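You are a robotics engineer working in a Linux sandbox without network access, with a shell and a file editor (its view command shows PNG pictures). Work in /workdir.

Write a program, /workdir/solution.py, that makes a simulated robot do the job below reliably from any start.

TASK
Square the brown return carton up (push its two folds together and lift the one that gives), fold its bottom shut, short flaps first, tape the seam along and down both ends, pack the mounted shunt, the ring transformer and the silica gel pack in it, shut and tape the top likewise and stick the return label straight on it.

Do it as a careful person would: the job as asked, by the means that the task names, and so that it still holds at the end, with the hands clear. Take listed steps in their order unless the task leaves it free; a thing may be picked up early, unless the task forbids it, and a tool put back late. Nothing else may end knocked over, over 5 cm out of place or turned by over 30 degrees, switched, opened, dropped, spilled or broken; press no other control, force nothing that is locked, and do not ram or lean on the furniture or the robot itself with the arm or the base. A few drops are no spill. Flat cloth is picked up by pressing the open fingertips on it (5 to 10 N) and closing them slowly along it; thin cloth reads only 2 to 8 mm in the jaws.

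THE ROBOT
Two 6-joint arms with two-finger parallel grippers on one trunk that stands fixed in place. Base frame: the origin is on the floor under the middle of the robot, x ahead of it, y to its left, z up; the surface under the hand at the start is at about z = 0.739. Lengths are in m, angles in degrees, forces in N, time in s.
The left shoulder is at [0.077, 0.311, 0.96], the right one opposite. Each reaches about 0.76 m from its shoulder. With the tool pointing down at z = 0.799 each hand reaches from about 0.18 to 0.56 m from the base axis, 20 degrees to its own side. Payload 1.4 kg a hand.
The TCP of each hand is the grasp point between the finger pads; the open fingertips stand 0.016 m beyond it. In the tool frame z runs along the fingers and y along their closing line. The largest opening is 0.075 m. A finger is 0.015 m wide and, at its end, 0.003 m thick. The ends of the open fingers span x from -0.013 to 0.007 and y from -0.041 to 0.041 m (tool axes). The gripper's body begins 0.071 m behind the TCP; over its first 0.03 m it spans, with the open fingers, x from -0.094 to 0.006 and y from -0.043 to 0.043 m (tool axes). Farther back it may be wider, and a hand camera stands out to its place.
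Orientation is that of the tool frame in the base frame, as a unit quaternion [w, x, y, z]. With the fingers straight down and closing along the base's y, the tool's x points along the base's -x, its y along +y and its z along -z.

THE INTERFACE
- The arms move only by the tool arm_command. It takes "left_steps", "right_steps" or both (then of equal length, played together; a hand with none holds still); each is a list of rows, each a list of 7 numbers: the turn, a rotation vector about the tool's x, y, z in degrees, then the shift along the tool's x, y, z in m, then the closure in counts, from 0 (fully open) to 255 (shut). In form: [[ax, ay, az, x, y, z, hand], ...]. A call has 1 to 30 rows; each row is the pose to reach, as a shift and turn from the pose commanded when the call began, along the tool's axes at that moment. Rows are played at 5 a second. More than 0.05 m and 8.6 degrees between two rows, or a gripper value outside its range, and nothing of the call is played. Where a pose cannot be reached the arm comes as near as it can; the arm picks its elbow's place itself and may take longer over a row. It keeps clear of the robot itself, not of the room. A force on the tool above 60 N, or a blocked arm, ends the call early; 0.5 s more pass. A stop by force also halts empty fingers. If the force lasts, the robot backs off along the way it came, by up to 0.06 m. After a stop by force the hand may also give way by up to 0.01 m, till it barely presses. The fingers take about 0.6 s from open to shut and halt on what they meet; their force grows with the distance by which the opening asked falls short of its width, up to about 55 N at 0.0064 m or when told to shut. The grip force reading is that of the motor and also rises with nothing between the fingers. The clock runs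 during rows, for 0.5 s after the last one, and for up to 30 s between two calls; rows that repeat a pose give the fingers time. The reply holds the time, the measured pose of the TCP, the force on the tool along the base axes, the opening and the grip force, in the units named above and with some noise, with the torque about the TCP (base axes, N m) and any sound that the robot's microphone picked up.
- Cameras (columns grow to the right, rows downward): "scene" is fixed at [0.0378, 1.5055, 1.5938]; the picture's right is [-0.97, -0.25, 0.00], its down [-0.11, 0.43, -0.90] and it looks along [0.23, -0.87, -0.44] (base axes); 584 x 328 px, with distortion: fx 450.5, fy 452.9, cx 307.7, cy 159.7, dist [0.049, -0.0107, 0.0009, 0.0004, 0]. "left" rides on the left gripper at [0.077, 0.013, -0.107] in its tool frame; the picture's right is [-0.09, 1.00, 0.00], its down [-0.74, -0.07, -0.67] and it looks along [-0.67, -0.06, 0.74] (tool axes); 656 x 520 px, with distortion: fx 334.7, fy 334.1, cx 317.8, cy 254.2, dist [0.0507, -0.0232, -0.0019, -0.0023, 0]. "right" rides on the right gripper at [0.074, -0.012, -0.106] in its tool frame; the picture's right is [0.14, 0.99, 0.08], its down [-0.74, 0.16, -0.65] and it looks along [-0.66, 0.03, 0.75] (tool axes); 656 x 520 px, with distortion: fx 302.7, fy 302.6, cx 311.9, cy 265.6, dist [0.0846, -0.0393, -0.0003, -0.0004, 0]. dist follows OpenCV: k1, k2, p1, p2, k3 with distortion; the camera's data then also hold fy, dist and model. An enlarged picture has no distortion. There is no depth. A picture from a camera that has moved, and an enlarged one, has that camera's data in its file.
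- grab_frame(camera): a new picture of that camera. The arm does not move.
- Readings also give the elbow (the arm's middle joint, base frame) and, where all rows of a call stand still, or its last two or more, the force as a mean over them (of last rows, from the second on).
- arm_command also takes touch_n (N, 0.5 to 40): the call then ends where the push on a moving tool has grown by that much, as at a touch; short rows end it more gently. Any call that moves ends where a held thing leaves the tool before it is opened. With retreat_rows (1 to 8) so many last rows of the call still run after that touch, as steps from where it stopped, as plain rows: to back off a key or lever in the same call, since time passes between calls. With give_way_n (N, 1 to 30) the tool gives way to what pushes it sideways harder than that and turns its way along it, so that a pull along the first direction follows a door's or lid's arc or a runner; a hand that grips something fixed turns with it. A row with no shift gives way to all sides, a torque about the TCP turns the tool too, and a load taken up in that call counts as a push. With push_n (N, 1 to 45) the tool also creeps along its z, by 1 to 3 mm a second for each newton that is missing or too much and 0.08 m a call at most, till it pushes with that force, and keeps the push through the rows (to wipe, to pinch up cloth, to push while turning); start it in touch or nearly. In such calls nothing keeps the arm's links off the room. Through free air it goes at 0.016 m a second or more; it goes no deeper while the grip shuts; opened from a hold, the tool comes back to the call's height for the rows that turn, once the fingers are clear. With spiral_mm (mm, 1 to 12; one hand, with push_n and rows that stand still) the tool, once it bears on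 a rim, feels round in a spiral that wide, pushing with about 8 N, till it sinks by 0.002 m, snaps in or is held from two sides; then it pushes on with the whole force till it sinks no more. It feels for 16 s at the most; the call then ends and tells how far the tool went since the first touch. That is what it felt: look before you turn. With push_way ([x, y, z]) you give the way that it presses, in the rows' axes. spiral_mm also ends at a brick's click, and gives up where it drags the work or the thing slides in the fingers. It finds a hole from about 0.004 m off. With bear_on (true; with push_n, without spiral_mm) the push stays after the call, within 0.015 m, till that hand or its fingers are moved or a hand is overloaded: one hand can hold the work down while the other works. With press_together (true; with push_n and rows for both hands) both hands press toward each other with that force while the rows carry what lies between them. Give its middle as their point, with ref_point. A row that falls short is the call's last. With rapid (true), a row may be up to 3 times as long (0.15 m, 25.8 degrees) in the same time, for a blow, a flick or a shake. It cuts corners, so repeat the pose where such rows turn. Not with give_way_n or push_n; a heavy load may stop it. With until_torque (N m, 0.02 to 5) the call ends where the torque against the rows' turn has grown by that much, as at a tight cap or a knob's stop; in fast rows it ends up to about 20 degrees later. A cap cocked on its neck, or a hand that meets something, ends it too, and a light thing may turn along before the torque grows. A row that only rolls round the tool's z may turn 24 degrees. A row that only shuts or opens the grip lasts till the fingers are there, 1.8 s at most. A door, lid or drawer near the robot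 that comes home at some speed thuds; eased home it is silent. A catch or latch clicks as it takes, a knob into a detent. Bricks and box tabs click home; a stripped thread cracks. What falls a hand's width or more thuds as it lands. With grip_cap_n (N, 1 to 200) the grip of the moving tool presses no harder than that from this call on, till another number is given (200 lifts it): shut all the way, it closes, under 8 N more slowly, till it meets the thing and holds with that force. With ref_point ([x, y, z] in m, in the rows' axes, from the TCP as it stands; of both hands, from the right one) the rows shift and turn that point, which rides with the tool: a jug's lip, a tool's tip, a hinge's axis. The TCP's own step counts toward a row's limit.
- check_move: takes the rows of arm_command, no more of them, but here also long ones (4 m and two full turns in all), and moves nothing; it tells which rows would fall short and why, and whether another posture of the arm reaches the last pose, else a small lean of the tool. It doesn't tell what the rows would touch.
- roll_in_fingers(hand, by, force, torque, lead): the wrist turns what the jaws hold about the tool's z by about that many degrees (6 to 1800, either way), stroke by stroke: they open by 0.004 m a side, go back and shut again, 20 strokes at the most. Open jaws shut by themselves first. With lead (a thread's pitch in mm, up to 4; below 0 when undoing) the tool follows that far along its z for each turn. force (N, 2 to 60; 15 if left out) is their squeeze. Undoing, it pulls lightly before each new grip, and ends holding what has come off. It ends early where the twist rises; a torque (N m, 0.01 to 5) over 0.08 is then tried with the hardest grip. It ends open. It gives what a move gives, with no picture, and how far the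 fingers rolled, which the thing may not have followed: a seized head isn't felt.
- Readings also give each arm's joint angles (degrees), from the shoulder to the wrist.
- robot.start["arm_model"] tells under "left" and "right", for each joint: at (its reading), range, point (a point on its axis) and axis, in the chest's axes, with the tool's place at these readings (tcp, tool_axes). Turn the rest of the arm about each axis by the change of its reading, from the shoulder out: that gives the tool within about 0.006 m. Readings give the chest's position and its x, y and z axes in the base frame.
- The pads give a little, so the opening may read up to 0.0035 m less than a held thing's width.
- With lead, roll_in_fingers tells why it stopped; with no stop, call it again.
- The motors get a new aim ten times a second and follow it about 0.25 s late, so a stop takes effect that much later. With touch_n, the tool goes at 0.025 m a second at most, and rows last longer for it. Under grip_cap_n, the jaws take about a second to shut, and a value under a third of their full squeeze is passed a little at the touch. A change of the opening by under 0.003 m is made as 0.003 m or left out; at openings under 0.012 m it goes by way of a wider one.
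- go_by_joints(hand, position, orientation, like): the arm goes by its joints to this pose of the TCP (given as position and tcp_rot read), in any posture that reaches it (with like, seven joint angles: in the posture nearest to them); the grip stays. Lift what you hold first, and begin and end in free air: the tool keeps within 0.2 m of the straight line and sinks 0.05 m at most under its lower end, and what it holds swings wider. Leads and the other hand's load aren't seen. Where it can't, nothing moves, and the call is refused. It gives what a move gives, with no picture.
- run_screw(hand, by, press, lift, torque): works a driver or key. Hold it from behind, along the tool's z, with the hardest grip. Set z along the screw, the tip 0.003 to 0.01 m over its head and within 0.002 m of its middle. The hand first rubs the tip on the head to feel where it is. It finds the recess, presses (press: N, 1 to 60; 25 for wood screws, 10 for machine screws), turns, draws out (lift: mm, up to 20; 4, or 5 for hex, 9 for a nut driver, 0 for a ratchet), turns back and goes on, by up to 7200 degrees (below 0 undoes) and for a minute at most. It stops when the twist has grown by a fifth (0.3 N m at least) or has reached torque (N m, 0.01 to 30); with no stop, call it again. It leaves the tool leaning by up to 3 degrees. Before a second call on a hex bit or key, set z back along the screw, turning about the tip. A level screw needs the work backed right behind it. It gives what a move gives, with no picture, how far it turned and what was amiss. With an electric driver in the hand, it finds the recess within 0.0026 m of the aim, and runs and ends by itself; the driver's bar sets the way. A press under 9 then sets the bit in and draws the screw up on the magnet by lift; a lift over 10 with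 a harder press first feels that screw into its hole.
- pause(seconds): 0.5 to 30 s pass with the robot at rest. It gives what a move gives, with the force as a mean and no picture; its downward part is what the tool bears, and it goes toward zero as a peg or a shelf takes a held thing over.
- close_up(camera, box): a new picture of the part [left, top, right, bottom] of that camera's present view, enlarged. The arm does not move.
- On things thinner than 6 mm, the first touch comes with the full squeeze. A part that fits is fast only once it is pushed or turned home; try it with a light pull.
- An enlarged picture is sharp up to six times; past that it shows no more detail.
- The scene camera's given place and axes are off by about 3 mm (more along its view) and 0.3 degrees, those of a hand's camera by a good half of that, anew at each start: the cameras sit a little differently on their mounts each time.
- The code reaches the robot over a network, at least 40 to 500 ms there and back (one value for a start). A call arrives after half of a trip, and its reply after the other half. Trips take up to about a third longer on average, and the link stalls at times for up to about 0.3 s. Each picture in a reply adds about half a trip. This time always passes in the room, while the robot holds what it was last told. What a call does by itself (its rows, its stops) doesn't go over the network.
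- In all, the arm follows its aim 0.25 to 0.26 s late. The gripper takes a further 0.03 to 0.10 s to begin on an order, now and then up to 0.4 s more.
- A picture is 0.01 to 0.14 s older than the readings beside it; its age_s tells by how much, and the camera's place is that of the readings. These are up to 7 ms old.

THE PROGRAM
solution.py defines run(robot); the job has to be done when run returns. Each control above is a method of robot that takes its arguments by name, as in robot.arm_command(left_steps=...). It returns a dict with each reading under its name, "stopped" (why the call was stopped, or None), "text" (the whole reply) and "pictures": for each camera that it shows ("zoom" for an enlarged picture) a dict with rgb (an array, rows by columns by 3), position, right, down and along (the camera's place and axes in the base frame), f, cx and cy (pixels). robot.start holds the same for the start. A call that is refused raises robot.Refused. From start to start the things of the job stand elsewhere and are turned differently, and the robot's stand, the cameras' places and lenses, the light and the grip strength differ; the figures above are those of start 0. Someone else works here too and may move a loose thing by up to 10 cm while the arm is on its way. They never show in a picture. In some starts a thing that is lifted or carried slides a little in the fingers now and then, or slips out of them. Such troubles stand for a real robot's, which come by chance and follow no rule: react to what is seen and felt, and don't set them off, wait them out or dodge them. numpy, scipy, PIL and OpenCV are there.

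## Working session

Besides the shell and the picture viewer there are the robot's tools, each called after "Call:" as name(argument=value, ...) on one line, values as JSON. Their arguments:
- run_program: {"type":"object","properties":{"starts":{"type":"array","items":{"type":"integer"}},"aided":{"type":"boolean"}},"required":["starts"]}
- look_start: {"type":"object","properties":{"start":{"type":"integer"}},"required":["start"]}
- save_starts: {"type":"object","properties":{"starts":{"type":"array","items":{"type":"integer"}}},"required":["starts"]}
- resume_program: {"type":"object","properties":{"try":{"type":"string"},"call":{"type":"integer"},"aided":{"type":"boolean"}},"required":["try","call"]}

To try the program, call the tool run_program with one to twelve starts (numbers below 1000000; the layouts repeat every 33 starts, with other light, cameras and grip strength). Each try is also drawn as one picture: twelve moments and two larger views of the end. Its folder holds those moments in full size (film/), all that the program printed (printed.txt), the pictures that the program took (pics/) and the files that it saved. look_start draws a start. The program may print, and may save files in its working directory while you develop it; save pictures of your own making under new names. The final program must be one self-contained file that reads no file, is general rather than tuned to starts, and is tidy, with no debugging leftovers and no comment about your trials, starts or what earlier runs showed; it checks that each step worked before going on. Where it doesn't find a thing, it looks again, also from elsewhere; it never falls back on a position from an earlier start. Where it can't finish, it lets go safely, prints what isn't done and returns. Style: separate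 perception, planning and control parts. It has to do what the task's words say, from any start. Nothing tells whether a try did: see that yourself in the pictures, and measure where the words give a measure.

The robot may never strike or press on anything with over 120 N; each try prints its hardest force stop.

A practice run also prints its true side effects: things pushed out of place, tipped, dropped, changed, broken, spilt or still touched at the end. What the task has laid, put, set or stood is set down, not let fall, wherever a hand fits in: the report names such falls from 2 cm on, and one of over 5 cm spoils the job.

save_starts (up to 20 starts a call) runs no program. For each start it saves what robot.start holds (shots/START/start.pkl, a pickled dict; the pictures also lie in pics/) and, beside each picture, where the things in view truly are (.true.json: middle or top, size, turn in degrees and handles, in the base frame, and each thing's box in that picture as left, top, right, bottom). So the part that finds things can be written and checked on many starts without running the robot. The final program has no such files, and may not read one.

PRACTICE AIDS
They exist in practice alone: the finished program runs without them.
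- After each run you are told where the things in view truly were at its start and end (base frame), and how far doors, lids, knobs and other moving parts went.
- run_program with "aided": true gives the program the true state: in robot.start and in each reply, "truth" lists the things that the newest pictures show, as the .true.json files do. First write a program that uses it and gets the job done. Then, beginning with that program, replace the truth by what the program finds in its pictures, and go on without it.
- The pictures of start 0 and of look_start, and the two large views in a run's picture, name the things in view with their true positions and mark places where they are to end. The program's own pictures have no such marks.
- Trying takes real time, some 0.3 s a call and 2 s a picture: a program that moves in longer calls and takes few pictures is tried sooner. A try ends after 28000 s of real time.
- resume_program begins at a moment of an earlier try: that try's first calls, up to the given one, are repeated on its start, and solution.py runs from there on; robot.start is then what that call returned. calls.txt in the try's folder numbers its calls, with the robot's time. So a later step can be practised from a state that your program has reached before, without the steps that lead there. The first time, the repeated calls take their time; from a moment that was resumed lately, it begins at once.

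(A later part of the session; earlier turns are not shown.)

```bash
cd /workdir && cat src/f_control.py src/g_job.py; cat dev/b.sh dev/build.sh dev/e1.py dev/tail.py dev/d.py dev/up.py dev/show.sh dev/dry.py
```

```text
# ======================================================================== control: soft arms in true coordinates

JOINT_BIAS = np.array([0, .1, .14, 0, 0, 0])
OPEN, SHUT = 0, 255


def friction_band(q):
    """Degrees by which each joint trails its command; friction grows with the weight that a joint bears."""
    reach = 0.26 * (sind(q[1]) + cosd(q[1] + q[2] - 104)) + 0.1 * sind(q[1] + q[2] + q[3])
    return np.array([.34, .55 + 1.4 * abs(reach), .74, .5 + .7 * abs(sind(q[1] + q[2] + q[3])), .68, .6])


def closure(opening):
    return int(np.clip(round(255 * (1 - opening / FULL_OPENING)), 0, 255))


class Step:
    """A tool pose to reach, with the closure and the force that the tool is to exert there (None: as before)."""

    def __init__(self, pose, grip=None, force=None):
        self.pose, self.grip, self.force = pose, grip, force


class Arm:
    """One arm's state: its readings, the pose it was told, and the true pose and force that this aims at."""

    def __init__(self, hand, model, reply):
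        self.hand, self.model, self.q, self.drag = hand, model, None, np.zeros(6)
        self.read(reply)
        self.told, self.aim, self.grip = read_pose(reply, hand), self.q, closure(self.opening)
        self.force, self.spring = np.zeros(3), np.zeros(6)
        self.bearing, self.adrift = False, True
        self.carry()

    def carry(self, balls=np.zeros((0, 4)), weight=0.0, middle=np.zeros(3), point=np.zeros(3)):
        """Note what the hand holds: its shape, weight and middle, and the point that it works with (tool frame)."""
        self.load_balls, self.weight, self.middle, self.point = balls, weight, middle, point

    def read(self, reply):
        pose = read_pose(reply, self.hand)
        before, self.q = self.q, inverse(self.hand, pose.p, pose.R)
        if before is not None:
            self.drag = np.where(np.abs(self.q - before) > 0.3, np.sign(self.q - before), self.drag)
        self.opening, self.felt = reply[self.hand + '_grip_width'], np.array(reply[self.hand + '_force'])

    @property
    def pose(self):
        return self.model.tool(self.q)

    @property
    def goal(self):
        return self.model.tool(self.aim)

    def told_joints(self):
        return inverse(self.hand, self.told.p, self.told.R)

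    def tool_balls(self):
        return np.vstack([gripper_balls(self.opening), self.load_balls])

    def balls(self):
        centres, radii = arm_balls(self.model, self.q[None], self.tool_balls())
        return centres[0], radii

    def twist(self, q, force, point):
        """How far the joints' springs are wound up by a force at a point of the tool."""
        p, R, points, axes = self.model.chain(q)
        torque = (np.cross((p + R @ point)[..., None, :] - points, force[..., None, :]) * axes).sum(-1)
        return np.degrees(torque / JOINT_STIFFNESS)

    def exerted(self):
        """The force that the joints' springs put on the working point."""
        per_newton = self.twist(np.tile(self.q, (3, 1)), np.eye(3), self.point).T
        wound = self.told_joints() - self.q + JOINT_BIAS - self.twist(self.q, self.weight * Z, self.middle)
        band = friction_band(self.q)
        return np.linalg.lstsq(per_newton / band[:, None], wound / band - self.drag, rcond=None)[0]

    def sample(self, steps, counts):
        """Joint angles, closures and forces of the rows that lead through these steps."""
        poses, grips, forces, pose, grip, force = [], [], [], self.goal, self.grip, self.force
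        for step, count in zip(steps, counts):
            grip = grip if step.grip is None else step.grip
            new_force = force if step.force is None else np.asarray(step.force, float)
            for share in np.arange(1, count + 1) / count:
                poses.append(pose.towards(step.pose, share))
                grips.append(grip)
                forces.append(force + share * (new_force - force))
            pose, force = step.pose, new_force
        q = self.model.joints(poses)
        if np.any((q < JOINT_LOW) | (q > JOINT_HIGH)):
            raise Failure('a pose is out of the %s arm\'s reach' % self.hand)
        return q, grips, np.array(forces)

    def lead(self, q, forces):
        """Joint angles to ask for, so that the arm gets to q against its friction and exerts these forces."""
        springs = self.twist(q, forces, self.point) + self.twist(q, self.weight * Z, self.middle)
        at = self.aim if self.bearing else self.q
        slack = np.clip(self.told_joints() - self.spring - at + JOINT_BIAS, -friction_band(at), friction_band(at))
        asked = []
        for target in q:
            moves = np.abs(target - at) > 0.12
            slack = np.where(moves, friction_band(target) * np.sign(target - at), 0.75 * slack)
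            at = np.where(moves, target, at)
            asked.append(at + slack - JOINT_BIAS)
        return np.clip(asked + springs, JOINT_LOW + 0.3, JOINT_HIGH - 0.3), springs


class Control:
    """Moves the arms and takes pictures."""

    def __init__(self, robot):
        self.robot, self.calibration = robot, Calibration(robot.start)
        self.arms = {h: Arm(h, self.calibration.arms[h], robot.start) for h in HANDS}
        self.hues = {}

    def __getitem__(self, hand):
        return self.arms[hand]

    def _take(self, reply):
        for arm in self.arms.values():
            arm.read(reply)
        return reply

    def _rows(self, asked, grips):
        """Tool poses for these joint angles, with more rows put in where a step would be too long."""
        rows, last = {h: [] for h in asked}, {h: self[h].told for h in asked}
        poses = {h: [Pose(p, R) for p, R in zip(*forward(h, q)[:2])] for h, q in asked.items()}
        for k in range(len(next(iter(asked.values())))):
            parts = 1 + int(max(max(norm(poses[h][k].p - last[h].p) / 0.048, last[h].angle_to(poses[h][k]) / 8.3)
                                for h in asked))
            for h in asked:
                rows[h] += [(last[h].towards(poses[h][k], (j + 1) / parts), grips[h][k], k) for j in range(parts)]
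                last[h] = poses[h][k]
        return rows

    def _play(self, plans, hold=1, **options):
        """Play rows of (joint angles, closures, forces) for one or both hands. Tells whether they ran to the end."""
        asked, springs, grips = {}, {}, {}
        for h, (q, grip, force) in plans.items():
            asked[h], springs[h] = self[h].lead(q, force)
            grips[h] = grip
        rows = {h: r + r[-1:] * hold for h, r in self._rows(asked, grips).items()}
        for first in range(0, len(next(iter(rows.values()))), 30):
            part = {h: r[first:first + 30] for h, r in rows.items()}
            steps = {h + '_steps': [[*map(float, turn_vector(self[h].told.R.T @ pose.R)),
                                     *map(float, self[h].told.local(pose.p)), int(grip)] for pose, grip, _ in r]
                     for h, r in part.items()}
            reply = self._take(self.robot.arm_command(**steps, **options))
            for h, r in part.items():
                arm = self[h]
                pose, arm.grip, k = self._stop_place(arm, r, reply) if reply['stopped'] else r[-1]
                arm.told, arm.aim, arm.force, arm.spring = pose, plans[h][0][k], plans[h][2][k], springs[h][k]
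                if reply['stopped']:
                    arm.aim, arm.force, arm.spring, arm.adrift = arm.q, np.zeros(3), np.zeros(6), True
            if reply['stopped']:
                return False
        return True

    @staticmethod
    def _stop_place(arm, rows, reply):
        """After a stop the robot keeps the point of the rows' line that is nearest to where the tool is."""
        found = re.search(r'row (\d+)', reply['stopped'])
        played = rows[:int(found.group(1))] if found else rows
        at, options = read_pose(reply, arm.hand).p, []
        for before, (pose, grip, k) in zip([arm.told] + [row[0] for row in played], played):
            line = pose.p - before.p
            share = np.clip((at - before.p) @ line / (line @ line + 1e-12), 0, 1)
            options.append((before.towards(pose, share), grip, k))
        return min(options[::-1], key=lambda option: norm(option[0].p - at))

    def move(self, ways, pace=0.015, hold=1, **options):
        """Move in straight lines, `pace` metres a row. `ways` gives each hand equally many poses or steps."""
        ways = {h: [s if isinstance(s, Step) else Step(s) for s in way] for h, way in ways.items()}
        counts = []
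        for h, way in ways.items():
            poses = [self[h].goal] + [s.pose for s in way]
            forces = list(itertools.accumulate([s.force for s in way], lambda a, b: a if b is None else b,
                                               initial=self[h].force))
            counts.append([max(norm(b.p - a.p) / pace, a.angle_to(b) / min(6, 300 * pace), norm(np.subtract(g, f)) / 2, 1)
                           for a, b, f, g in zip(poses, poses[1:], forces, forces[1:])])
        counts = np.ceil(np.max(counts, 0) - 1e-6).astype(int)
        return self._play({h: self[h].sample(way, counts) for h, way in ways.items()}, hold, **options)

    def go(self, hand, *way, **options):
        return self.move({hand: way}, **options)

    def settle(self, hand, pose=None, within=0.0015, tries=3):
        """Go to a pose in free air and correct what is left."""
        pose = pose or self[hand].goal
        for _ in range(tries):
            if norm(self[hand].pose.p - pose.p) < within and norm(self[hand].goal.p - pose.p) < within:
                break
            self.go(hand, pose, pace=0.006)

    def touch(self, hand, way, distance, force=3.0):
        """Move along a direction until the tool meets something. Tells whether it did."""
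        start = self[hand].goal
        self.go(hand, start + 0.005 * way, pace=0.003, hold=0)
        return not self.go(hand, start + distance * way, pace=0.004, hold=0, touch_n=force)

    def follow(self, hand, way):
        """Go along a way given by joint angles."""
        rows = []
        for a, b in zip(way, way[1:]):
            line = forward(hand, np.linspace(a, b, 9))
            length = norm(np.diff(line[0], axis=0)).sum()
            count = int(max(length / 0.036, norm(b - a) / 7.5)) + 1
            rows += list(np.linspace(a, b, count + 1)[1:])
        before = rows[-2] if len(rows) > 1 else way[0]
        rows[-1:] = [before + share * (rows[-1] - before) for share in (0.55, 0.87, 1)]
        arm = self[hand]
        arm.bearing = False
        if not self._play({hand: (np.array(rows), [arm.grip] * len(rows), np.tile(arm.force, (len(rows), 1)))}):
            raise Failure('the %s arm met something on its way' % hand)
        if arm.adrift:
            self.anchor(hand)

    def anchor(self, hand):
        """Make the commanded pose exactly known again, in free air."""
        arm = self[hand]
        x, y, z, w = (float(c) for c in Rotation.from_matrix(arm.told.R).as_quat())
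        self._take(self.robot.go_by_joints(hand=hand, position=[float(c) for c in arm.told.p], orientation=[w, x, y, z]))
        arm.adrift = False

    def grip(self, hand, value, **options):
        arm = self[hand]
        arm.grip = value
        self._take(self.robot.arm_command(**{hand + '_steps': [[0.0] * 6 + [int(value)]] * 3}, **options))
        return arm.opening

    def pause(self, seconds=0.5):
        self._take(self.robot.pause(seconds=seconds))

    def look(self, camera, box=None):
        """A new picture, or an enlarged part of one, with the robot's own parts marked as hidden."""
        if box is None:
            picture = self.robot.grab_frame(camera=camera)['pictures'][camera]
        else:
            picture = self.robot.close_up(camera=camera, box=[int(c) for c in box])['pictures']['zoom']
        return self.view(camera, picture, box is not None)

    def view(self, camera, picture, enlarged=False):
        joints, given = None, camera_pose(picture)
        if camera == 'scene':
            pose = self.calibration.camera(camera) * self.calibration.scene_given.inverse() * given
        else:
            arm = self[camera]
            tool = read_pose_of(arm) if enlarged else given * arm.model.mount.inverse()
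            joints = inverse(camera, tool.p, tool.R)
            pose = self.calibration.camera(camera, joints) * (tool * arm.model.mount).inverse() * given
        view = View(camera, picture, pose, joints)
        for hand, arm in self.arms.items():
            if hand == camera:
                for hull in gripper_hulls(arm.opening):
                    view.hide(arm.model.tool(joints)(hull))
            else:
                view.hide_balls(*arm.balls())
        view.balance(*self.hues.get(camera, ()))
        return view


def read_pose_of(arm):
    return Pose(*forward(arm.hand, arm.q)[:2])


# ======================================================================== the job

DOWN = frame(-Z, x=-X)


class Workcell:
    """The robot, with what it knows of the things around it."""

    def __init__(self, robot):
        self.bot = Control(robot)
        self.table = 0.74
        self.things = {'beyond reach': Boxes.between([.68, -1, .7], [1.2, 1, 1.03])}
        self.carton = None

    def space(self, hand, ignore=(), opening=None, alone=False):
        arm = self.bot[hand]
        obstacles = sum((b for name, b in self.things.items() if name not in ignore), Boxes())
        if 'table' not in ignore:
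            obstacles += Boxes.between([-1, -2, 0], [2, 2, self.table])
        balls = arm.tool_balls() if opening is None else np.vstack([gripper_balls(opening), arm.load_balls])
        return Space(arm.model, balls, obstacles, None if alone else self.bot[OTHER[hand]].balls())

    def travel(self, hand, pose, ignore=()):
        """Take the tool to a pose by a free way."""
        arm = self.bot[hand]
        goal = arm.model.joints([pose])[0]
        if joint_margin(goal) < -6:
            raise Failure('a pose is out of the %s arm\'s reach' % hand)
        self.bot.follow(hand, self.space(hand, ignore).find_way(arm.q, goal))

    def rest(self, hand):
        self.travel(hand, Pose([0.26, 0.42 * SIDE[hand], 1.0], rot(Z, 20 * SIDE[hand]) @ DOWN))

    def outlooks(self, hand, target, distances, lowest=35, count=1500, margin=0.04, tilt=14):
        """Tool poses, and their joint angles, from which this hand's camera has a point in its free view."""
        rng, arm, poses = np.random.default_rng(1), self.bot[hand], []
        to_tool = arm.model.mount.inverse()
        for _ in range(count):
            way = rot(Z, rng.uniform(0, 360)) @ rot(Y, -rng.uniform(lowest, 90)) @ X
            axes = frame(-way, x=rng.normal(size=3)) @ rot(X, -float(tilt))
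            poses.append(Pose(target + rng.uniform(*distances) * way, axes) * to_tool)
        q = arm.model.joints(poses)
        good = np.flatnonzero(joint_margin(q) > 6)
        good = good[self.space(hand).clearance(q[good]) > margin]
        return [poses[k] for k in good], q[good]

    def calibrate(self, views=7):
        """Find the arms' and cameras' errors from pictures of the flat carton in many postures."""
        calibration = self.bot.calibration
        for hand in HANDS:
            self.rest(OTHER[hand])
            self.bot.grip(hand, SHUT)
            poses, q = self.outlooks(hand, self.carton([0.075, 0, 0.01]), (0.3, 0.4))
            chosen = [int(np.argmin(norm(q - self.bot[hand].q)))]
            while len(chosen) < views:
                chosen.append(int(np.argmax(norm((q[:, None] - q[chosen]) * [2, 1.5, 1.5, 1, 1, .6]).min(1))))
            for n in range(views):
                k = min(chosen, key=lambda k: norm(q[k] - self.bot[hand].q))
                chosen.remove(k)
                self.travel(hand, self.bot[hand].model.tool(q[k]))
                view = self.bot.look(hand)
                wide = not any(s[0] == hand for s in calibration.sightings)
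                spread, reaches = ([.01] * 3 + [3.5] * 3, (60, 15, 4)) if wide else ([.008] * 3 + [2] * 3, (35, 10, 4))
                if calibration.sight(view, self.carton, spread, reaches):
                    self.carton, misfit = calibration.solve(self.carton)
                    self.bot.hues.setdefault(hand, (view.grey, view.tint))
                    print('CAL', hand, np.round(misfit, 1), self.carton.p)
        self.table = self.carton.p[2] - CARD / 2


#!/bin/bash
cd /workdir; dev/build.sh dev/hooks.py dev/e1.py dev/tail.py >/dev/null && python3 dev/dry.py $1
#!/bin/bash
cd /workdir; cat src/*.py > solution.py; for f in "$@"; do cat $f >> solution.py; done; python3 -m py_compile solution.py && echo built
def run(robot):
    job=resume(robot,'047_start9/end'); b=job.bot; state(job)
    flip(job,-1); flip(job,-1)
    for h in HANDS: sync(job); job.rest(h)
    state(job); finish(job)

_run=run
def run(robot):
    import traceback
    try: _run(robot)
    except Exception as e:
        if os.getcwd()=='/tmp/dry': raise
        print('ERROR',repr(e),[(f.name,f.lineno) for f in traceback.extract_tb(e.__traceback__)][1:7])
import sys,glob,json,pickle,time
from PIL import Image
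exec(''.join(open(f).read() for f in sorted(glob.glob('/workdir/src/*.py'))))
np.set_printoptions(precision=4,suppress=True,linewidth=170)
def load(f):
    c=json.load(open(f[:-4]+'.json')); c['rgb']=np.array(Image.open(f).convert('RGB')); return c
def view(f):
    c=load(f); return View('scene',c,camera_pose(c))
def save(im,f='/workdir/dev/m.png'): Image.fromarray(im).save(f)
def truth(n):
    T={}
    for f in glob.glob(f'/workdir/shots/{n}/pics/*.true.json'):
        d=json.load(open(f)); d=d.get('things',d) if isinstance(d,dict) else d
        for t in d: T[t['name'].replace('brown return carton ','')]=t
    return T
def mont(ims,cols,sc=1):
    ims=[cv2.resize(i,None,fx=sc,fy=sc,interpolation=cv2.INTER_AREA if sc<1 else cv2.INTER_CUBIC) for i in ims]
    h=max(i.shape[0] for i in ims);w=max(i.shape[1] for i in ims); M=np.zeros((-(-len(ims)//cols)*h,cols*w,3),np.uint8)
    for k,i in enumerate(ims): r,c=divmod(k,cols); M[r*h:r*h+i.shape[0],c*w:c*w+i.shape[1]]=i
    save(M)
exec(open('/workdir/dev/hooks.py').read())
class _R: start={}; Refused=Exception
def ckpt(p): return restore(Spy(_R()),'/workdir/runs/'+p+'.ckpt')
def getlog(p): return pickle.load(open('/workdir/runs/'+p+'/log.pkl','rb'))
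def ortho(v,z,x0=.1,x1=.95,y0=-.8,y1=.7,res=.004):
    xs=np.arange(x1,x0,-res); ys=np.arange(y1,y0,-res); P=vectors(xs[:,None],ys[None],z); px=v.project(P)
    return v.sample(v.rgb,px),v.sees(P),(lambda p:(int((y1-p[1])/res),int((x1-p[0])/res)))
def start_views(n):
    class R: start=pickle.load(open(f'/workdir/shots/{n}/start.pkl','rb'))
    b=Control(R); return b,{c:b.view(c,R.start['pictures'][c]) for c in('scene','left','right')}
def table_z(n): return min(t['foot_top_z'][0] for t in truth(n).values() if 'foot_top_z' in t)
# montage of the last run's pictures, each turned so that world z is up
exec(open('/workdir/dev/d.py').read())
d=sorted(glob.glob('/workdir/runs/*'))[-1]; ims=[]
for f in sorted(glob.glob(d+'/pics/*%s*.png'%sys.argv[3]))[int(sys.argv[4]) if len(sys.argv)>4 else 0:]:
    c=load(f); a=np.degrees(np.arctan2(c['right'][2],-c['down'][2])); h,w=c['rgb'].shape[:2]
    im=cv2.warpAffine(c['rgb'],cv2.getRotationMatrix2D((w/2,h/2),a,1),(w,h)); cv2.putText(im,f.split('/')[-1],(3,22),0,.8,(255,255,0),2); ims.append(im)
mont(ims,int(sys.argv[1]),float(sys.argv[2]))
#!/bin/bash
# show.sh cols scale [pattern]: montage of the last run's pictures
cd /workdir; rm -f dev/m.png; d=$(ls -d runs/* | tail -1); python3 dev/mont.py dev/m.png ${1:-4} ${2:-0.7} $(ls $d/pics/*.png | grep -v 000_ | grep -E "${3:-.}")
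# kinematic dry run of solution.py (checks reach and python errors only)
import sys,re,os,pickle,traceback,io,contextlib,numpy as np
src=open('/workdir/solution.py').read(); G={'__name__':'sol'}; exec(compile(src,'solution.py','exec'),G); Pose=G['Pose']; Rotation=G['Rotation']
m=re.findall(r"resume\(robot,'(\d+_start(\d+)/\w+)'",src); n=int(m[-1][1]) if m else int(sys.argv[1])
os.makedirs('/tmp/dry',exist_ok=True); os.chdir('/tmp/dry')
class R:
    class Refused(Exception): pass
    def __init__(s):
        s.s0=pickle.load(open('/workdir/shots/%d/start.pkl'%(n%33),'rb')); s.start=s.s0; s.t=0
        s.p={h:G['read_pose'](s.s0,h) for h in G['HANDS']}; s.w={h:.075 for h in s.p}; s.truth=[t for f in __import__('glob').glob('/workdir/shots/%d/pics/*.true.json'%(n%33)) for t in __import__('json').load(open(f))['things']]
        if m:
            job=G['restore'](G['Spy'](s),'/workdir/runs/'+m[-1][0]+'.ckpt'); s.p={h:job.bot[h].told for h in s.p}; s.truth=list(job.bot.robot.truth.values()); s.w={h:job.bot[h].opening for h in s.p}
        s.start=s.reply(s.s0['pictures'])
    def reply(s,pics={},stopped=None):
        o={'stopped':stopped,'time':s.t,'text':'','pictures':{},'truth':s.truth}
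        for h,p in s.p.items():
            q=Rotation.from_matrix(p.R).as_quat(); o.update({h+'_position':p.p,h+'_tcp_rot':q[[3,0,1,2]],h+'_force':[0,0,0],h+'_moment':[0,0,0],h+'_grip_width':s.w[h],h+'_grip_force':0})
        for c in pics:
            P=dict(s.s0['pictures'][c])
            if c!='scene':
                T=s.p[c]*G['read_pose'](s.s0,c).inverse()*G['camera_pose'](P); P.update(position=T.p,right=T.R[:,0],down=T.R[:,1],along=T.R[:,2])
            o['pictures'][c]=P
        return o
    def arm_command(s,**k):
        for h in s.p:
            if h+'_steps' in k:
                rows=k[h+'_steps']; i=len(rows)*2//3 if 'touch_n' in k else len(rows)-1; r=rows[i]; s.p[h]=s.p[h]*Pose(r[3:6],G['turn_matrix'](r[:3])); s.w[h]=.075*(1-r[6]/255)
        s.t+=len(rows)*.2+.8; return s.reply(stopped='stopped in row %d as was asked'%(i+1) if 'touch_n' in k else None)
    def pause(s,seconds): return s.reply()
    def go_by_joints(s,**k): return s.reply()
    def check_move(s,**k): return s.reply()
    def grab_frame(s,camera): return s.reply([camera])
    def close_up(s,camera,box): o=s.reply([camera]); o['pictures']['zoom']=o['pictures'][camera]; return o
out=io.StringIO()
try:
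    r=R()
    with contextlib.redirect_stdout(out): G['run'](r)
    end='DRY OK t=%.0f'%r.t
except Exception: end=''.join(l for l in traceback.format_exc().splitlines(True)[3:] if '~~' not in l and '^^' not in l)[-900:]
print('\n'.join(l[:170] for l in out.getvalue().splitlines() if l.startswith(('CHOOSE','DBG')))); print(end)
```

```bash
cd /workdir && cat dev/hooks.py
```

```text
# ---- dev hooks
import pickle, io, os, time
np.set_printoptions(precision=4,suppress=True,linewidth=170)
trace=print; DRY=__name__=='sol'
class Spy:
    def __init__(s,robot):
        s.r=robot; s.start=robot.start; s.Refused=robot.Refused; s.truth={}; s.fresh={}; s.n=0; s.log=[]; s.time=0; s.note(robot.start)
    def note(s,o):
        if o.get('truth') is not None and o.get('pictures'):
            s.fresh={t['name'].replace('brown return carton ',''):t for t in o['truth']}; s.truth.update(s.fresh)
        s.time=o.get('time',s.time); s.heard=s.__dict__.get('heard',[])+([o['heard']] if 'heard' in o else [])
        for k in o:
            if k not in('text','pictures','truth','stopped') and not k.startswith(('left_','right_','chest','time','arm_model','taken')) and 'allow a turn' not in k and 'of its own' not in k and 'stopped in row' not in k and 'stops so far' not in k and k not in s.__dict__.setdefault('said',{}) and not s.said.update({k:1}): print('NOTE',s.n,k,str(o[k])[:150])
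        if o.get('stopped') and 'as was asked' not in o['stopped'] and 'changed by as much' not in o['stopped']: print('STOP',s.n,o['stopped'][:150])
        return o
    def __getattr__(s,k):
        f=getattr(s.r,k)
        def g(**kw):
            s.n+=1; o=s.note(f(**kw)); s.log.append((s.n,k,kw,{a:b for a,b in o.items() if a not in('pictures','truth')})); return o
        return g
class _P(pickle.Pickler):
    def persistent_id(s,o):
        if isinstance(o,Spy): return '@robot'
        if isinstance(o,type) and globals().get(o.__name__) is o and o.__module__==Spy.__module__: return o.__name__
def checkpoint(job,name):
    spy=job.bot.robot; job.bot.pause(0.5)
    with open(name+'.ckpt','wb') as f: _P(f).dump((job,spy.truth,spy.n,spy.scene))
    print('CHECKPOINT',name,'call',spy.n,'t',spy.time)
def restore(spy,path):
    class U(pickle.Unpickler):
        def persistent_load(s,k): return spy if k=='@robot' else globals()[k]
    job,truth,spy.n,spy.scene=U(io.BytesIO(path) if isinstance(path,bytes) else open(path,'rb')).load(); spy.truth={**truth,**spy.truth}; return job
def true_boxes(job):
    for k,t in job.bot.robot.truth.items():
        if k in('mounted shunt','ring transformer','silica gel pack','red tape gun','label feeder'):
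            job.things[k]=Boxes(t['centre'],rot(Z,t['yaw']),np.array(t['size'])/2)
def true_carton(spy):
    T=spy.truth['brown return carton']; return Pose(T['centre'],rot(Z,T['yaw']))
def state(job,tag='',at=None,r=0.3,cam='scene',brief=0):
    spy=job.bot.robot
    if cam=='scene':
        c=spy.scene; v=View('scene',c,camera_pose(c)); p=np.array(spy.truth['brown return carton']['centre'])+[0,-0.03,0.07] if at is None else np.array(at)
        u,w=v.project(p); k=min(291,c['f']/v.depth(p)*r); u=np.clip(u,k,583-k); w=np.clip(w,k*.56,327-k*.56)
        spy.close_up(camera='scene',box=[int(a) for a in(max(0,u-k),max(0,w-k*.56),min(583,u+k),min(327,w+k*.56))])
    elif at is None: spy.grab_frame(camera=cam)
    else:
        d=job.bot.calibration.camera(cam,job.bot[cam].q).local(at); u,w=d[:2]/d[2]*320+[328,260]; k=320*r/d[2]; u,w=np.clip(u,k,655-k),np.clip(w,k*.8,519-k*.8)
        spy.close_up(camera=cam,box=[int(a) for a in(max(0,u-k),max(0,w-k*.8),min(655,u+k),min(519,w+k*.8))])
    T=spy.fresh.get('brown return carton',{})
    print('STATE',tag,T.get('centre'),T.get('yaw'),T.get('tilt'),' '.join(k.split()[0][0].upper()+k.split()[1][0]+'=%.1f'%v['now'] for k,v in sorted(spy.fresh.items(),key=lambda kv:kv[0].split()[::-1][-2:]) if 'now' in v and not(brief and (k[0] in 'lr' or 'wall' in k))),end='' if brief else '\n')
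def rep(job,h,tag=''):
    a=job.bot[h]; print(tag,h[0],'p',np.round(a.pose.p,3),'e',np.round((a.pose.p-a.goal.p)*1e3,1),'r',np.round(turn_vector(a.pose.R@a.goal.R.T),1),'F',a.felt,'X',np.round(a.exerted(),1),'w',a.opening)
def begin(robot):
    spy=Spy(robot); spy.scene=robot.start['pictures']['scene']; job=Workcell(spy); true_boxes(job)
    job.carton=true_carton(spy); job.table=job.carton.p[2]-.002; job.things['carton']=carton_panels(2).at(job.carton); return job
def finish(job): checkpoint(job,'end'); pickle.dump(job.bot.robot.log,open('log.pkl','wb'))
def resume(robot,path):
    job=restore(Spy(robot),'/workdir/runs/'+path+'.ckpt')
    for a in job.bot.arms.values():
        if not hasattr(a,'weight'): a.carry(); a.adrift=True
        if not hasattr(a,'drag'): a.drag=np.zeros(6)
    job.bot._take(robot.start); return job
def finger(tip,R,w=0.):
    "tool pose whose lower finger's inner tip edge is at tip"
    return Pose(tip-R@(TIP-Y*np.sign(R[2,1])*w/2),R)
PANEL_NAMES=['brown return carton','right wall','back wall','left wall']+[w+' '+e+' flap' for e in('bottom','top') for w in('front','right','back','left')]
def true_state(job,start=9):
    "pose, opening, flaps from the newest truth, in the job's gauge"
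    spy=job.bot.robot
    if not hasattr(job,'gauge'):
        import json
        T=[t for t in json.load(open('/workdir/shots/%d/pics/000_scene.true.json'%start))['things'] if t['name']==PANEL_NAMES[0]][0]
        job.gauge=job.carton*Pose(T['centre'],rot(Z,T['yaw'])).inverse()
    F=spy.fresh; op=[F[k]['now'] if k!='back wall' else 180-F[k]['now'] for k in PANEL_NAMES[1:4] if k in F]; op=op[0] if op else spy.truth['left wall']['now']
    fl=np.array([spy.truth.get(k,{}).get('now',0.) for k in PANEL_NAMES[4:]]); P=carton_panels(op,fl)
    ks=[i for i,k in enumerate(PANEL_NAMES) if k in F]; A=P.C[ks]; B=np.array([F[PANEL_NAMES[i]]['centre'] for i in ks])
    R=Rotation.align_vectors(B-B.mean(0),A-A.mean(0))[0].as_matrix()
    return job.gauge*Pose(B.mean(0)-R@A.mean(0),R),op,fl
def tip_pose(point,R,way,w=0.):
    d=R.T@way; return Pose(point-R@TIP-way*(abs(d[0])*.0065+abs(d[1])*(w/2+.003)),R)
def choose(job,hand,ways,ignore=(),opening=None,cost=0.,alone=True):
    q=job.bot[hand].model.joints(ways if isinstance(ways,Pose) else [p for w in ways for p in w]).reshape(len(ways),-1,6)
    m=joint_margin(q).min(1)
    if q.shape[1]>1: m=np.minimum(m,60-np.abs(np.diff(q,axis=1)).max((1,2)))
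    good=np.flatnonzero(m>-3); good=good[np.argsort((cost-np.minimum(m/15,1))[good])[:400]]
    if not len(good): raise Failure('nothing reachable for %s: %.1f'%(hand,m.max()))
    gap=job.space(hand,ignore,opening,alone).clearance(q[good].reshape(-1,6)).reshape(len(good),-1).min(1)
    sc=np.minimum(m[good]/15,1)+2*np.minimum(gap/.03,1)-(cost+0*m)[good]; k=sc.argmax()
    if os.getcwd()=='/tmp/dry': print('CHOOSE',hand,len(good),'of',len(ways),'margin %.1f gap %.3f'%(m[good[k]],gap[k]),np.round(q[good[k]][[0,-1]]).tolist())
    return good[k]
def box_frame(C,op): return Pose(C([WIDTH/2*cosd(op),0,.002+WIDTH/2*sind(op)]),C.R)
def quarter(job,B0,B1,force=8.,w=.06,lift=.05):
    b=job.bot; top=job.table+.175
    up0=Pose([*B0.p[:2],max(B0.p[2]+.02,top-.03)],B0.R); up1=Pose([*B1.p[:2],max(B1.p[2]+.02,top-.03)],B1.R)
    shares=[0,0,.2,.4,.6,.8,1,1]; way=[B0]+[up0.towards(up1,s)+Z*.03*np.sin(np.pi*s) for s in shares[1:-1]]+[B1]
    plans={}
    for h in HANDS:
        s=-np.sign(B0.R[1,0])*SIDE[h]   # inward = s*x
        opts=list(itertools.product(range(0,360,15),(-40,-25,-10,10,25,40),(-40,-25,-10,10,25,40)))
        def mk(phi,l0,l1): return [B*tip_pose(-s*X*(LENGTH/2+CARD),rot(X,float(phi))@frame(s*X,x=Y)@rot(Y,l0+(l1-l0)*t*1.),s*X,w) for B,t in zip(way,shares)]
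        ways=[mk(*o) for o in opts]; k=choose(job,h,ways,('carton',),w,np.array([abs(o[1]-o[2])/100 for o in opts])); print(opts[k]); plans[h]=ways[k],s
    for h,(p,s) in plans.items():
        b.grip(h,closure(w)); job.travel(h,p[0]-s*B0.R[:,0]*.025)
    b.move({h:[p[0]-s*B0.R[:,0]*.002] for h,(p,s) in plans.items()},pace=.005)
    b.move({h:[Step(p[0],force=s*B0.R[:,0]*force)] for h,(p,s) in plans.items()},pace=.005); state(job,'squeezed'); rep(job,'left'); rep(job,'right')
    for dz in (.015,.035):
        b.move({h:[p[0]+Z*dz] for h,(p,s) in plans.items()},pace=.005); state(job,'lift'); rep(job,'left'); rep(job,'right')
    for a,e in((1,2),(2,3),(3,4),(4,7),(7,8)):
        b.move({h:[Step(p[k],force=s*way[k].R[:,0]*force) for k in range(a,e)] for h,(p,s) in plans.items()},pace=.012); state(job,'turn'); rep(job,'left'); rep(job,'right')
    b.move({h:[Step(p[-1],force=0*X),p[-1]-s*B1.R[:,0]*.02] for h,(p,s) in plans.items()},pace=.005); state(job,'released')
def sync(job):
    C,op,fl=true_state(job); job.things['carton']=carton_panels(op,fl).at(C); return box_frame(C,op)
BOX=Pose([0,0,-.077])
def lying(job,xy,yaw,roll,panels):
    B=Pose([*xy,0],rot(Z,float(yaw))@rot(X,-float(roll))); return B+Z*(job.table-panels.at(B).corners()[...,2].min())
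def weigh(job,h,P,tag):
    b=job.bot; a=b[h]; out=[]
    for s in (1,-1,1,-1):
        b.go(h,P+Z*.02*s,pace=.008); b.go(h,P,pace=.005,hold=5); out.append([a.felt[2],a.exerted()[2],*(a.told_joints()-a.q)[1:4]])
    print('WEIGH',tag,np.mean(out,0),np.array(out)[:,0])
def roll_up(job,h,B0,xy,yaw,roll0,roll1,fl,end=0):
    b=job.bot; panels=carton_panels(90,fl).at(BOX); y0=heading(B0.R[:,0]); ss=np.linspace(0,1,10)
    way=[lying(job,B0.p[:2]+s*(xy-B0.p[:2]),y0+s*wrap(yaw-y0),roll0+s*(roll1-roll0),panels)+Z*.02*(0<s<1) for s in ss]
    e=1-2*end; up=np.sign(B0.R[2,2]); sg,el,az,x=grid((0,180),(0,10,20),range(-60,61,15),(-.03,0,.03))
    G=lambda t: Pose(vectors(x,-e*.113,up*.077),rot(Z,az)@rot(X,-e*up*el*max(0,1-3*t))@frame(e*Y,y=Z)@rot(Z,sg))
    ways=Pose.row([way[0]*G(0)-e*.05*B0.R[:,1]]+[B*G(t) for B,t in zip(way,ss)]+[way[-1]*G(1)+Z*.05])
    k=choose(job,h,ways,('carton',),.03,(el+abs(az)/4)/60+abs(x)*8); print('DBG',sg[k],el[k],az[k],x[k]); w=ways[k]
    b.grip(h,closure(.045)); job.travel(h,w[0]); b.go(h,w[1],pace=.008); print(b.grip(h,SHUT)); state(job,'pinched')
    b[h].carry(weight=1.3,middle=G(1)[k].inverse().p)
    b.go(h,w[1]+Z*.02,*w[2:10],pace=.012); state(job,'roll'); b.go(h,w[10],pace=.006); b[h].carry(); b.go(h,w[10]); state(job,'down'); rep(job,h)
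    b.grip(h,closure(.03)); b.go(h,w[-1]); state(job,'released')
def gun_truth(job):
    T=job.bot.robot.truth['red tape gun']; return (Pose() if DRY else job.gauge)*Pose(T['centre'],rot(Z,T['yaw']))
def cam_at(job,h,target,way,dist):
    arm=job.bot[h]; way=unit(way)
    ws=[[Pose(target+dist*way,frame(-way,x=np.array([1,.3,.2]))@rot(Z,float(a))@rot(X,-14.))*arm.model.mount.inverse()] for a in range(0,360,15)]
    job.travel(h,ws[choose(job,h,ws)][0])
def zoom(job,h,target,r):
    v=job.bot.view(h,job.bot.robot.grab_frame(camera=h)['pictures'][h]); u,w=v.project(target); k=v.f[0]*r/v.depth(target)
    job.bot.robot.close_up(camera=h,box=[int(a) for a in(max(0,u-k),max(0,w-k*.8),min(655,u+k),min(519,w+k*.8))])
def gs(job,tag,at=None,r=.25):
    state(job,tag,at=job.bot['right'].pose.p if at is None else at,r=r); T=job.bot.robot.fresh.get('red tape gun',{}); print('GUN',{k:v for k,v in T.items() if k in('centre','yaw','tilt','handles')}); rep(job,'right')
def work_frame(job):
    B=sync(job); x=B.R[:,0]*-np.sign(B.R[1,0]); return Pose(B.p+Z*.0556,frame(Z,x=x))
def tips(points,R): return Pose(points,R)*Pose(-TIP+Z*.003)
def room(job,ignore=('carton',)): return job.space('left',ignore).obstacles
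def pinch_up(job,h,panel,toward,move=None):
    "pinch a standing flap from above near its end, and move the carton"
    b=job.bot; P=job.things['carton']; c=P.C[panel]; x=P.R[panel][:,0]; x=x*np.sign(x@toward); up=P.R[panel][:,1]; up=up*np.sign(up[2]); n=np.cross(up,x); move=Pose() if move is None else move
    sg,ln,d=grid((0,180),range(-20,61,10),(.05,.07,.085)); G=Pose(c+up*.018+d[:,None]*x,rot(n,ln)@frame(-up,y=n)@rot(Z,sg)); ways=Pose.row([G+Z*.05,G,move*G,move*G+Z*.05]); b[h].carry()
    o=Options(b[h],ways,room(job),P[[k for k in range(12) if k!=panel]],abs(ln-45)/60+abs(d-.085)*10,.04,bare=0); k=o.index[0]; print('DBG hold',sg[k],ln[k],d[k],o.margins[0].round())
    b.grip(h,closure(.04)); job.travel(h,ways[k][0]); b.go(h,G[k],pace=.01); print(b.grip(h,SHUT))
    if norm(ways[k][2].p-G[k].p)>.01:
        b[h].carry(weight=1.3,middle=G[k].local(P.C.mean(0))); b.go(h,G[k]+Z*.02,ways[k][2]+Z*.02,ways[k][2]); b[h].carry(); b.go(h,ways[k][2])
def unpinch(job,h):
    b=job.bot; b.grip(h,closure(.035)); b[h].carry(); b.go(h,Step(b[h].goal+Z*.05,force=0*X))
class Pair:
  def __init__(s,job,W,short,top,rho=.06,hands=HANDS,F=5.,w=.075,shift=0*X):
    s.job,s.rho,s.top,s.hands=job,rho,top,hands; b=job.bot; s.plan={}; A=np.r_[0,np.linspace(0,top,6)]; rk=[]
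    s.holder=OTHER[hands[0]] if len(hands)==1 else None; ws={h:w if short or h=='right' else 0 for h in hands}
    for h in hands:
        w=ws[h]; sp,lo,l1,sd=grid((0,180),range(-10,61,5),range(-25,50,5),[0]) if w else grid(range(0,360,30),range(0,51,10),range(0,41,10),range(-45,46,15))
        out=W.R@(-X*SIDE[h] if short else Y*SIDE[h]); hinge=W.p+out*(.112 if short else .077)-Z*.004*short; s.shift=shift
        s.plan[h]=hinge,out,rot(out,sd)@frame(-Z,x=out)@rot(Z,sp),lo,l1; b[h].carry(point=TIP)
        obst=[carton_panels(90,[0]*4+([0,a,0,a] if short else [a,90,a,90])).at(W*Pose(-Z*.0556,rot(X,90.))*BOX) for a in A]
        st=[s.step(h,a,F*(i>0),a,.03 if i==0 else .006) for i,a in enumerate(A)]; Fs=np.array([t.force for t in st])
        rk.append(Options(b[h],Pose.row([t.pose for t in st]),room(job),obst,abs(lo-l1)/200,w,Fs))
    if s.holder:
        s.H0=b[s.holder].pose; s.Hg=b[s.holder].goal; b[s.holder].carry(point=s.H0.local(hinge+.04*Z)); rk.append(Options.staying(b[s.holder],-Fs*[1,1,0]))
    for h,o,i in zip(hands,rk,rk[0].beside(rk[1])[1:]):
        k=o.index[i]; hinge,out,R,lo,l1=s.plan[h]; s.plan[h]=hinge,out,R[k],lo[k],l1[k]; print('DBG',R[k][:,2],lo[k],l1[k])
    for h in hands: b.grip(h,closure(ws[h])); job.travel(h,s.step(h,0,0,0,.03).pose)
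  def step(s,h,a,F,af,off=.006):
    hinge,out,R,lo,l1=s.plan[h]; u,n=Z*cosd(a)-out*sind(a),Z*sind(a)+out*cosd(a)
    return Step(tips(hinge+(s.rho-(.012*a/90 if s.top<100 else 0))*u+off*n+s.shift*(.2+.8*ramp(a,110,50)),rot(np.cross(Z,out),lo+(l1-lo)*(a/s.top))@R),force=-F*(Z*sind(af)+out*cosd(af)))
  def read(s,h):
    hinge,out=s.plan[h][:2]; arm=s.job.bot[h]
    if s.holder: hinge=hinge+(s.job.bot[s.holder].pose.p-s.H0.p)*[1,1,0]
    d=arm.pose(TIP-Z*.003)-hinge; x,z=-d@out,d[2]; r=max(np.hypot(x,z),.01); a=np.degrees(np.arctan2(x,z)+np.arcsin(.006/r))
    return a,r,-arm.exerted()@(Z*sind(a)+out*cosd(a))
  def go(s,rows,**kw):
    ways={h:[s.step(h,*r) for r in rows[h]] for h in s.hands}
    if s.holder: ways[s.holder]=[Step(s.Hg,force=-t.force*[1,1,0]) for t in ways[s.hands[0]]]
    s.job.bot.move(ways,pace=.008,**kw)
  def bend(s,F0,fmax=16):
    F={h:F0 for h in s.hands}; s.go({h:[(0,0,0),(15,F0*.8,5)] for h in s.hands}); want={h:15 for h in s.hands}
    for i in range(20):
        R={h:s.read(h) for h in s.hands}; tag=str([(round(want[h]),round(F[h],1),*np.round(np.multiply(R[h],[1,1e3,1])).astype(int).tolist()) for h in s.hands])
        state(s.job,tag) if i%3==2 else print(tag)
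        if min(R[h][0] for h in s.hands)>s.top-7 or min(R[h][1] for h in s.hands)<.025 or min(F.values())>=fmax: break
        for h in s.hands: F[h]=float(np.clip(F[h]+.13*(want[h]-R[h][0]),2,fmax)); want[h]=min(R[h][0]+17,s.top)
        s.go({h:[((R[h][0]+want[h])/2,F[h],R[h][0]),(want[h],F[h],(R[h][0]+want[h])/2)] for h in s.hands})
    state(s.job,'bent'); return F
  def release(s,F):
    s.go({h:[(a,k*F[h],a) for a,k in zip(np.linspace(s.top,s.top*.55,6),[.7,.5,.35,.2,0,0])] for h in s.hands}); s.job.bot.move({h:[s.job.bot[h].goal+Z*.03] for h in s.hands})
    if s.holder: unpinch(s.job,s.holder)
    state(s.job,'free'); sync(s.job)
def both(job,tag): state(job,tag); rep(job,'left'); rep(job,'right')
def fake(job,move):
    if os.getcwd()=='/tmp/dry': job.gauge=move*job.gauge
def hold_both(job,W,along,lean,F=18.,w=.06):
    "left fingers astride the seam; W.x points to the right/far end"
    b=job.bot; b['left'].carry(point=TIP); R=Pose.row([Pose(0*X,W.R@rot(Y,-float(lean))@frame(-Z,x=s*X)) for s in(1,-1)]).R
    ways=Pose.row([tips(W([along,0,z]),R) for z in(.075,.035,.004)]); o=Options(b['left'],ways,room(job),opening=w,forces=np.outer([0,.5,1],-F*Z)); print('DBG holdboth',o.index,o.margins.round().tolist()); w_=o.ways[0]
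    b.grip('left',closure(w)); job.travel('left',w_[0]); b.settle('left'); state(job,'above')
    b.go('left',Step(w_[1],force=-.3*F*Z),pace=.006); state(job,'half'); rep(job,'left')
    b.go('left',Step(w_[2],force=-.7*F*Z),pace=.006); state(job,'down'); rep(job,'left')
    b.go('left',Step(w_[2],force=-F*Z),pace=.006); state(job,'held'); rep(job,'left')
def turn_carton(job,xy,yaw,end=0,lift=.02):
    b=job.bot; W=work_frame(job); P=job.things['carton']; best=[]
    for h,panel,extra in itertools.product(HANDS,(4+4*end,6+4*end),(0,180)):
        c=P.C[panel]; x=P.R[panel][:,0]; up=P.R[panel][:,1]; up=up*np.sign(up[2]); n=np.cross(up,x); da=wrap(yaw+extra-heading(W.R[:,0]))
        sg,ln,d=grid((0,180),range(-50,51,10),(-.06,-.03,0,.03,.06)); G=Pose(c+up*.018+d[:,None]*x,rot(n,ln)@frame(-up,y=n)@rot(Z,sg))
        M=[Pose().turned(rot(Z,da*s),W.p)+s*np.r_[xy-W.p[:2],0] for s in np.linspace(0,1,5)]
        ways=Pose.row([G+Z*.045,G]+[m*G+Z*lift for m in M]+[M[-1]*G,M[-1]*G+Z*.045]); b[h].carry()
        o=Options(b[h],ways,room(job),P[[k for k in range(12) if k!=panel]],abs(ln)/200+abs(d)*3+abs(da)/300,.04,bare=0); best.append((o.score[0],h,o,M[-1]))
    _,h,o,M=max(best,key=lambda t:t[0]); w=o.ways[0]; print('DBG turn',h,o.margins[0].round()); job.rest(OTHER[h])
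    b.grip(h,closure(.04)); job.travel(h,w[0]); b.go(h,w[1],pace=.01); print(b.grip(h,SHUT))
    b[h].carry(weight=1.3,middle=w[1].local(P.C.mean(0))); b.go(h,*w[2:8]); b[h].carry(); b.go(h,w[7]); unpinch(job,h); fake(job,M); state(job,'turned')
ROL=np.array([.1415,-.0505,0])
GUN_BOXES=Boxes.between([-.154,-.029,-.022],[-.02,-.006,.022])+Boxes.between([-.02,-.046,-.029],[.088,.062,.029])+Boxes.between([.088,-.063,-.029],[.154,-.02,.027])
GUN_BALLS=np.array([[x,-.0175,0,.024] for x in(-.135,-.1,-.065,-.03)]+[[.034+.028*cosd(a),.008+.028*sind(a),0,.031] for a in range(0,360,60)]+[[.105,-.04,0,.027],[.135,-.045,0,.027]])
def gun_grip(B,lam,gx): return Pose(vectors(gx,-.0175,.004),rot(Y,-lam)@frame(-Z,x=X if B else -X))
def gun_load(arm,H): arm.carry(np.c_[H.local(GUN_BALLS[:,:3]),GUN_BALLS[:,3]],4.2,H.local([.01,-.005,0]),H.local(ROL))
def gun_at(x,z,t): return Pose([x,0,z],rot(Y,float(t))@np.column_stack([-Z,-X,Y]))*Pose(-ROL)
def take_gun(job,G,H):
    b=job.bot; T=G*H; b.grip('right',closure(.055)); job.travel('right',T-T.R[:,2]*.06); b.go('right',T,pace=.01); b.settle('right'); print('grip',b.grip('right',SHUT)); job.H=H
    gun_load(b['right'],H); job.things.pop('red tape gun',0); b.go('right',T+Z*.06,pace=.01)
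def put_gun(job,G):
    b=job.bot; T=G*job.H; job.travel('right',T+Z*.05); b.go('right',T+Z*.003,pace=.008); b['right'].carry(); b.go('right',T); b.grip('right',closure(.05)); b.go('right',T-T.R[:,2]*.06); job.things['red tape gun']=GUN_BOXES.at(G)
def gun_err(job,tag,at,r=.16,cam='scene'):
    state(job,tag,at=at,r=r,brief=1,cam=cam); T=job.bot.robot.fresh.get('red tape gun'); a=job.bot['right']; G=a.pose*job.H.inverse()
    print('  roller',(job.S.local(G(ROL))*1e3).round(),'X',(a.exerted()@job.S.R).round(1),*(('err',(G.local(job.gauge(T['centre']))*1e3).round()) if T else ()),job.bot.robot.heard); job.bot.robot.heard=[]
def steady_pose(job,S,t1):
    b=job.bot; H=job.H
    P=S*Pose.row([gun_at(*a) for a in [(-.06,.012,0),(0,.012,t1/3),(.05,.012,t1*2/3),(.1,.012,t1),(.126,.012,t1),(.126,-.055,t1)]]); Fs=np.array([[0,0,-5]]*4+[[0,0,0],[-5,0,0]])@S.R.T
    R=Options(b['right'],(P*H)[None],room(job),opening=.022,forces=Fs,keep=1)
    sx,az,el,sp=grid((-.04,0,.04),range(90,151,10),(35,45,55,65),range(0,360,30))
    T=S*tips(vectors(sx,-.06,.003),rot(Z,az+0.)@rot(Y,90+el)@rot(Z,sp))
    L=Options(b['left'],Pose.row([T+Z*.04]+[T]*5),room(job),job.things['carton'],forces=np.outer([0,1,1,1,1,1],-13*Z),bare=.02,keep=200)
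    s,i,j=R.beside(L); k=L.index[j]; print('DBG steady',sx[k],az[k],el[k],sp[k]); return T[k]
def tape(job,F=5.,t1=53):
    b=job.bot; S,H=job.S,job.H; off=np.zeros(3); a=b['right']
    def roll(x,z,t,fx,fz,tries=3,show=1):
        f=np.array([fx,0,fz],float); free=f==0
        for i in range(tries):
            b.go('right',Step(S*(gun_at(x,z,t)+off*free)*H,force=S.R@f),pace=.005)
            e=([x,0,z]-S.local(a.pose(a.point)))*free
            if norm(e)<.004 or tries==1: break
            off[free]=np.clip(off+.7*e,-.02,.02)[free]
        if show: gun_err(job,str(i),S([x,0,0]),.13)
    roll(-.133,-.052,0,0,0,show=0); roll(-.125,-.052,0,F,0)
    roll(-.125,-.014,0,F,0); roll(-.126,-.014,0,0,0,1,0); off[:]=0; roll(-.132,.018,0,0,0,1,0); roll(-.1,.016,0,0,0,show=0)
    roll(-.1,.011,0,0,-F,1); roll(-.04,.011,0,0,-F,1); checkpoint(job,'third')
    T=steady_pose(job,S,t1); b.go('left',Step(b['left'].goal,force=0*Z),b['left'].goal+S.R@[.04,0,.04]); b.grip('left',SHUT); job.travel('left',T+Z*.04)
    b.go('left',T+Z*.005); b.settle('left'); b.go('left',Step(T,force=-3*Z),Step(T,force=-13*Z)); rep(job,'left')
    roll(.06,.011,20,0,-F); roll(.098,.011,20,0,-F); roll(.098,.012,20,0,0,1,0); off[:]=0
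    roll(.11,.022,t1,0,0,1,0); roll(.136,.018,t1,0,0,1,0); roll(.132,-.016,t1,0,0)
    roll(.125,-.016,t1,-F,0,1); roll(.125,-.052,t1,-F,0); checkpoint(job,'down')
    for t in(45,39,33): roll(.125,-.052,t,-F,0,1)
    roll(.125,-.052,36,0,0,1,0); roll(.15,-.05,40,0,0,1)
def flip(job,sg,F=10.,w=.06):
    b=job.bot; B=sync(job); n=B.R[:,2]*np.sign(B.R[1,2]); A=Pose(B.p,frame(Z,y=n)); n=A.R[:,1]; P=job.things['carton'].at(A.inverse())
    for a in b.arms.values(): a.carry(point=TIP)
    ss=np.array([0,0,0,.17,.33,.5,.67,.83,1,1,1]); up=[0,0]+[.025]*7+[0,0]; back=np.r_[.03,np.zeros(9),.03]
    way=[A*Pose(R=rot(Y,sg*90*s)) for s in ss]; way=[T+Z*(job.table+u-P.at(T).corners()[...,2].min()) for T,u in zip(way,up)]
    work=[P.at(B) for B in way]; Fs=np.outer(back==0,F*n)
    th,l0,l1=grid(range(0,360,15),range(-40,41,10),range(-40,41,10)); G=lambda s: tips([0,-.084,0],rot(Y,th)@frame(Y,x=X)@rot(Y,l0+s*(l1-l0)))
    R=Options(b['right'],Pose.row([B*G(s)-n*d for B,d,s in zip(way,back,ss)]),room(job),work,(abs(l0)+abs(l1)+abs(l0-l1))/300,w,Fs,bare=.02)
    az,el,sp=grid(range(0,360,15),(25,35,45,55),range(0,360,30)); G=tips([0,.084,0],rot(Y,az)@rot(X,el)@frame(-Y,x=X)@rot(Z,sp))
    L=Options(b['left'],Pose.row([Pose(B.p,A.R)*G+n*d for B,d in zip(way,back)]),room(job),work,el/100,0,-Fs,bare=.02)
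    s,i,j=R.beside(L); ways={'right':R.ways[i],'left':L.ways[j]}; k=R.index[i]; print('DBG',th[k],l0[k],l1[k],el[L.index[j]])
    for h in HANDS: b.grip(h,closure(w*(h=='right'))); job.travel(h,ways[h][0]); b.settle(h,ways[h][1]+SIDE[h]*n*.005)
    def to(ks,f=1,**kw): b.move({h:[Step(ways[h][k],force=-SIDE[h]*f*F*n) for k in ks] for h in HANDS},**kw)
    def show(t): state(job,t,at=A.p,r=.25,brief=1); print(turn_vector(A.R.T@sync(job).R@B.R.T@A.R).round(1),*[((b[h].pose.p-b[h].goal.p)@A.R*1e3).round() for h in HANDS],*[(b[h].exerted()@A.R).round(1) for h in HANDS])
    to([1],0); to([1]); show('squeezed'); to([2],pace=.008); show('lifted'); to([3,4,5],pace=.012); show('45'); to([6,7,8],pace=.012); show('90'); to([9],pace=.006); show('down'); to([9],0); to([10],0); show('free'); fake(job,way[-1]*A.inverse())
```

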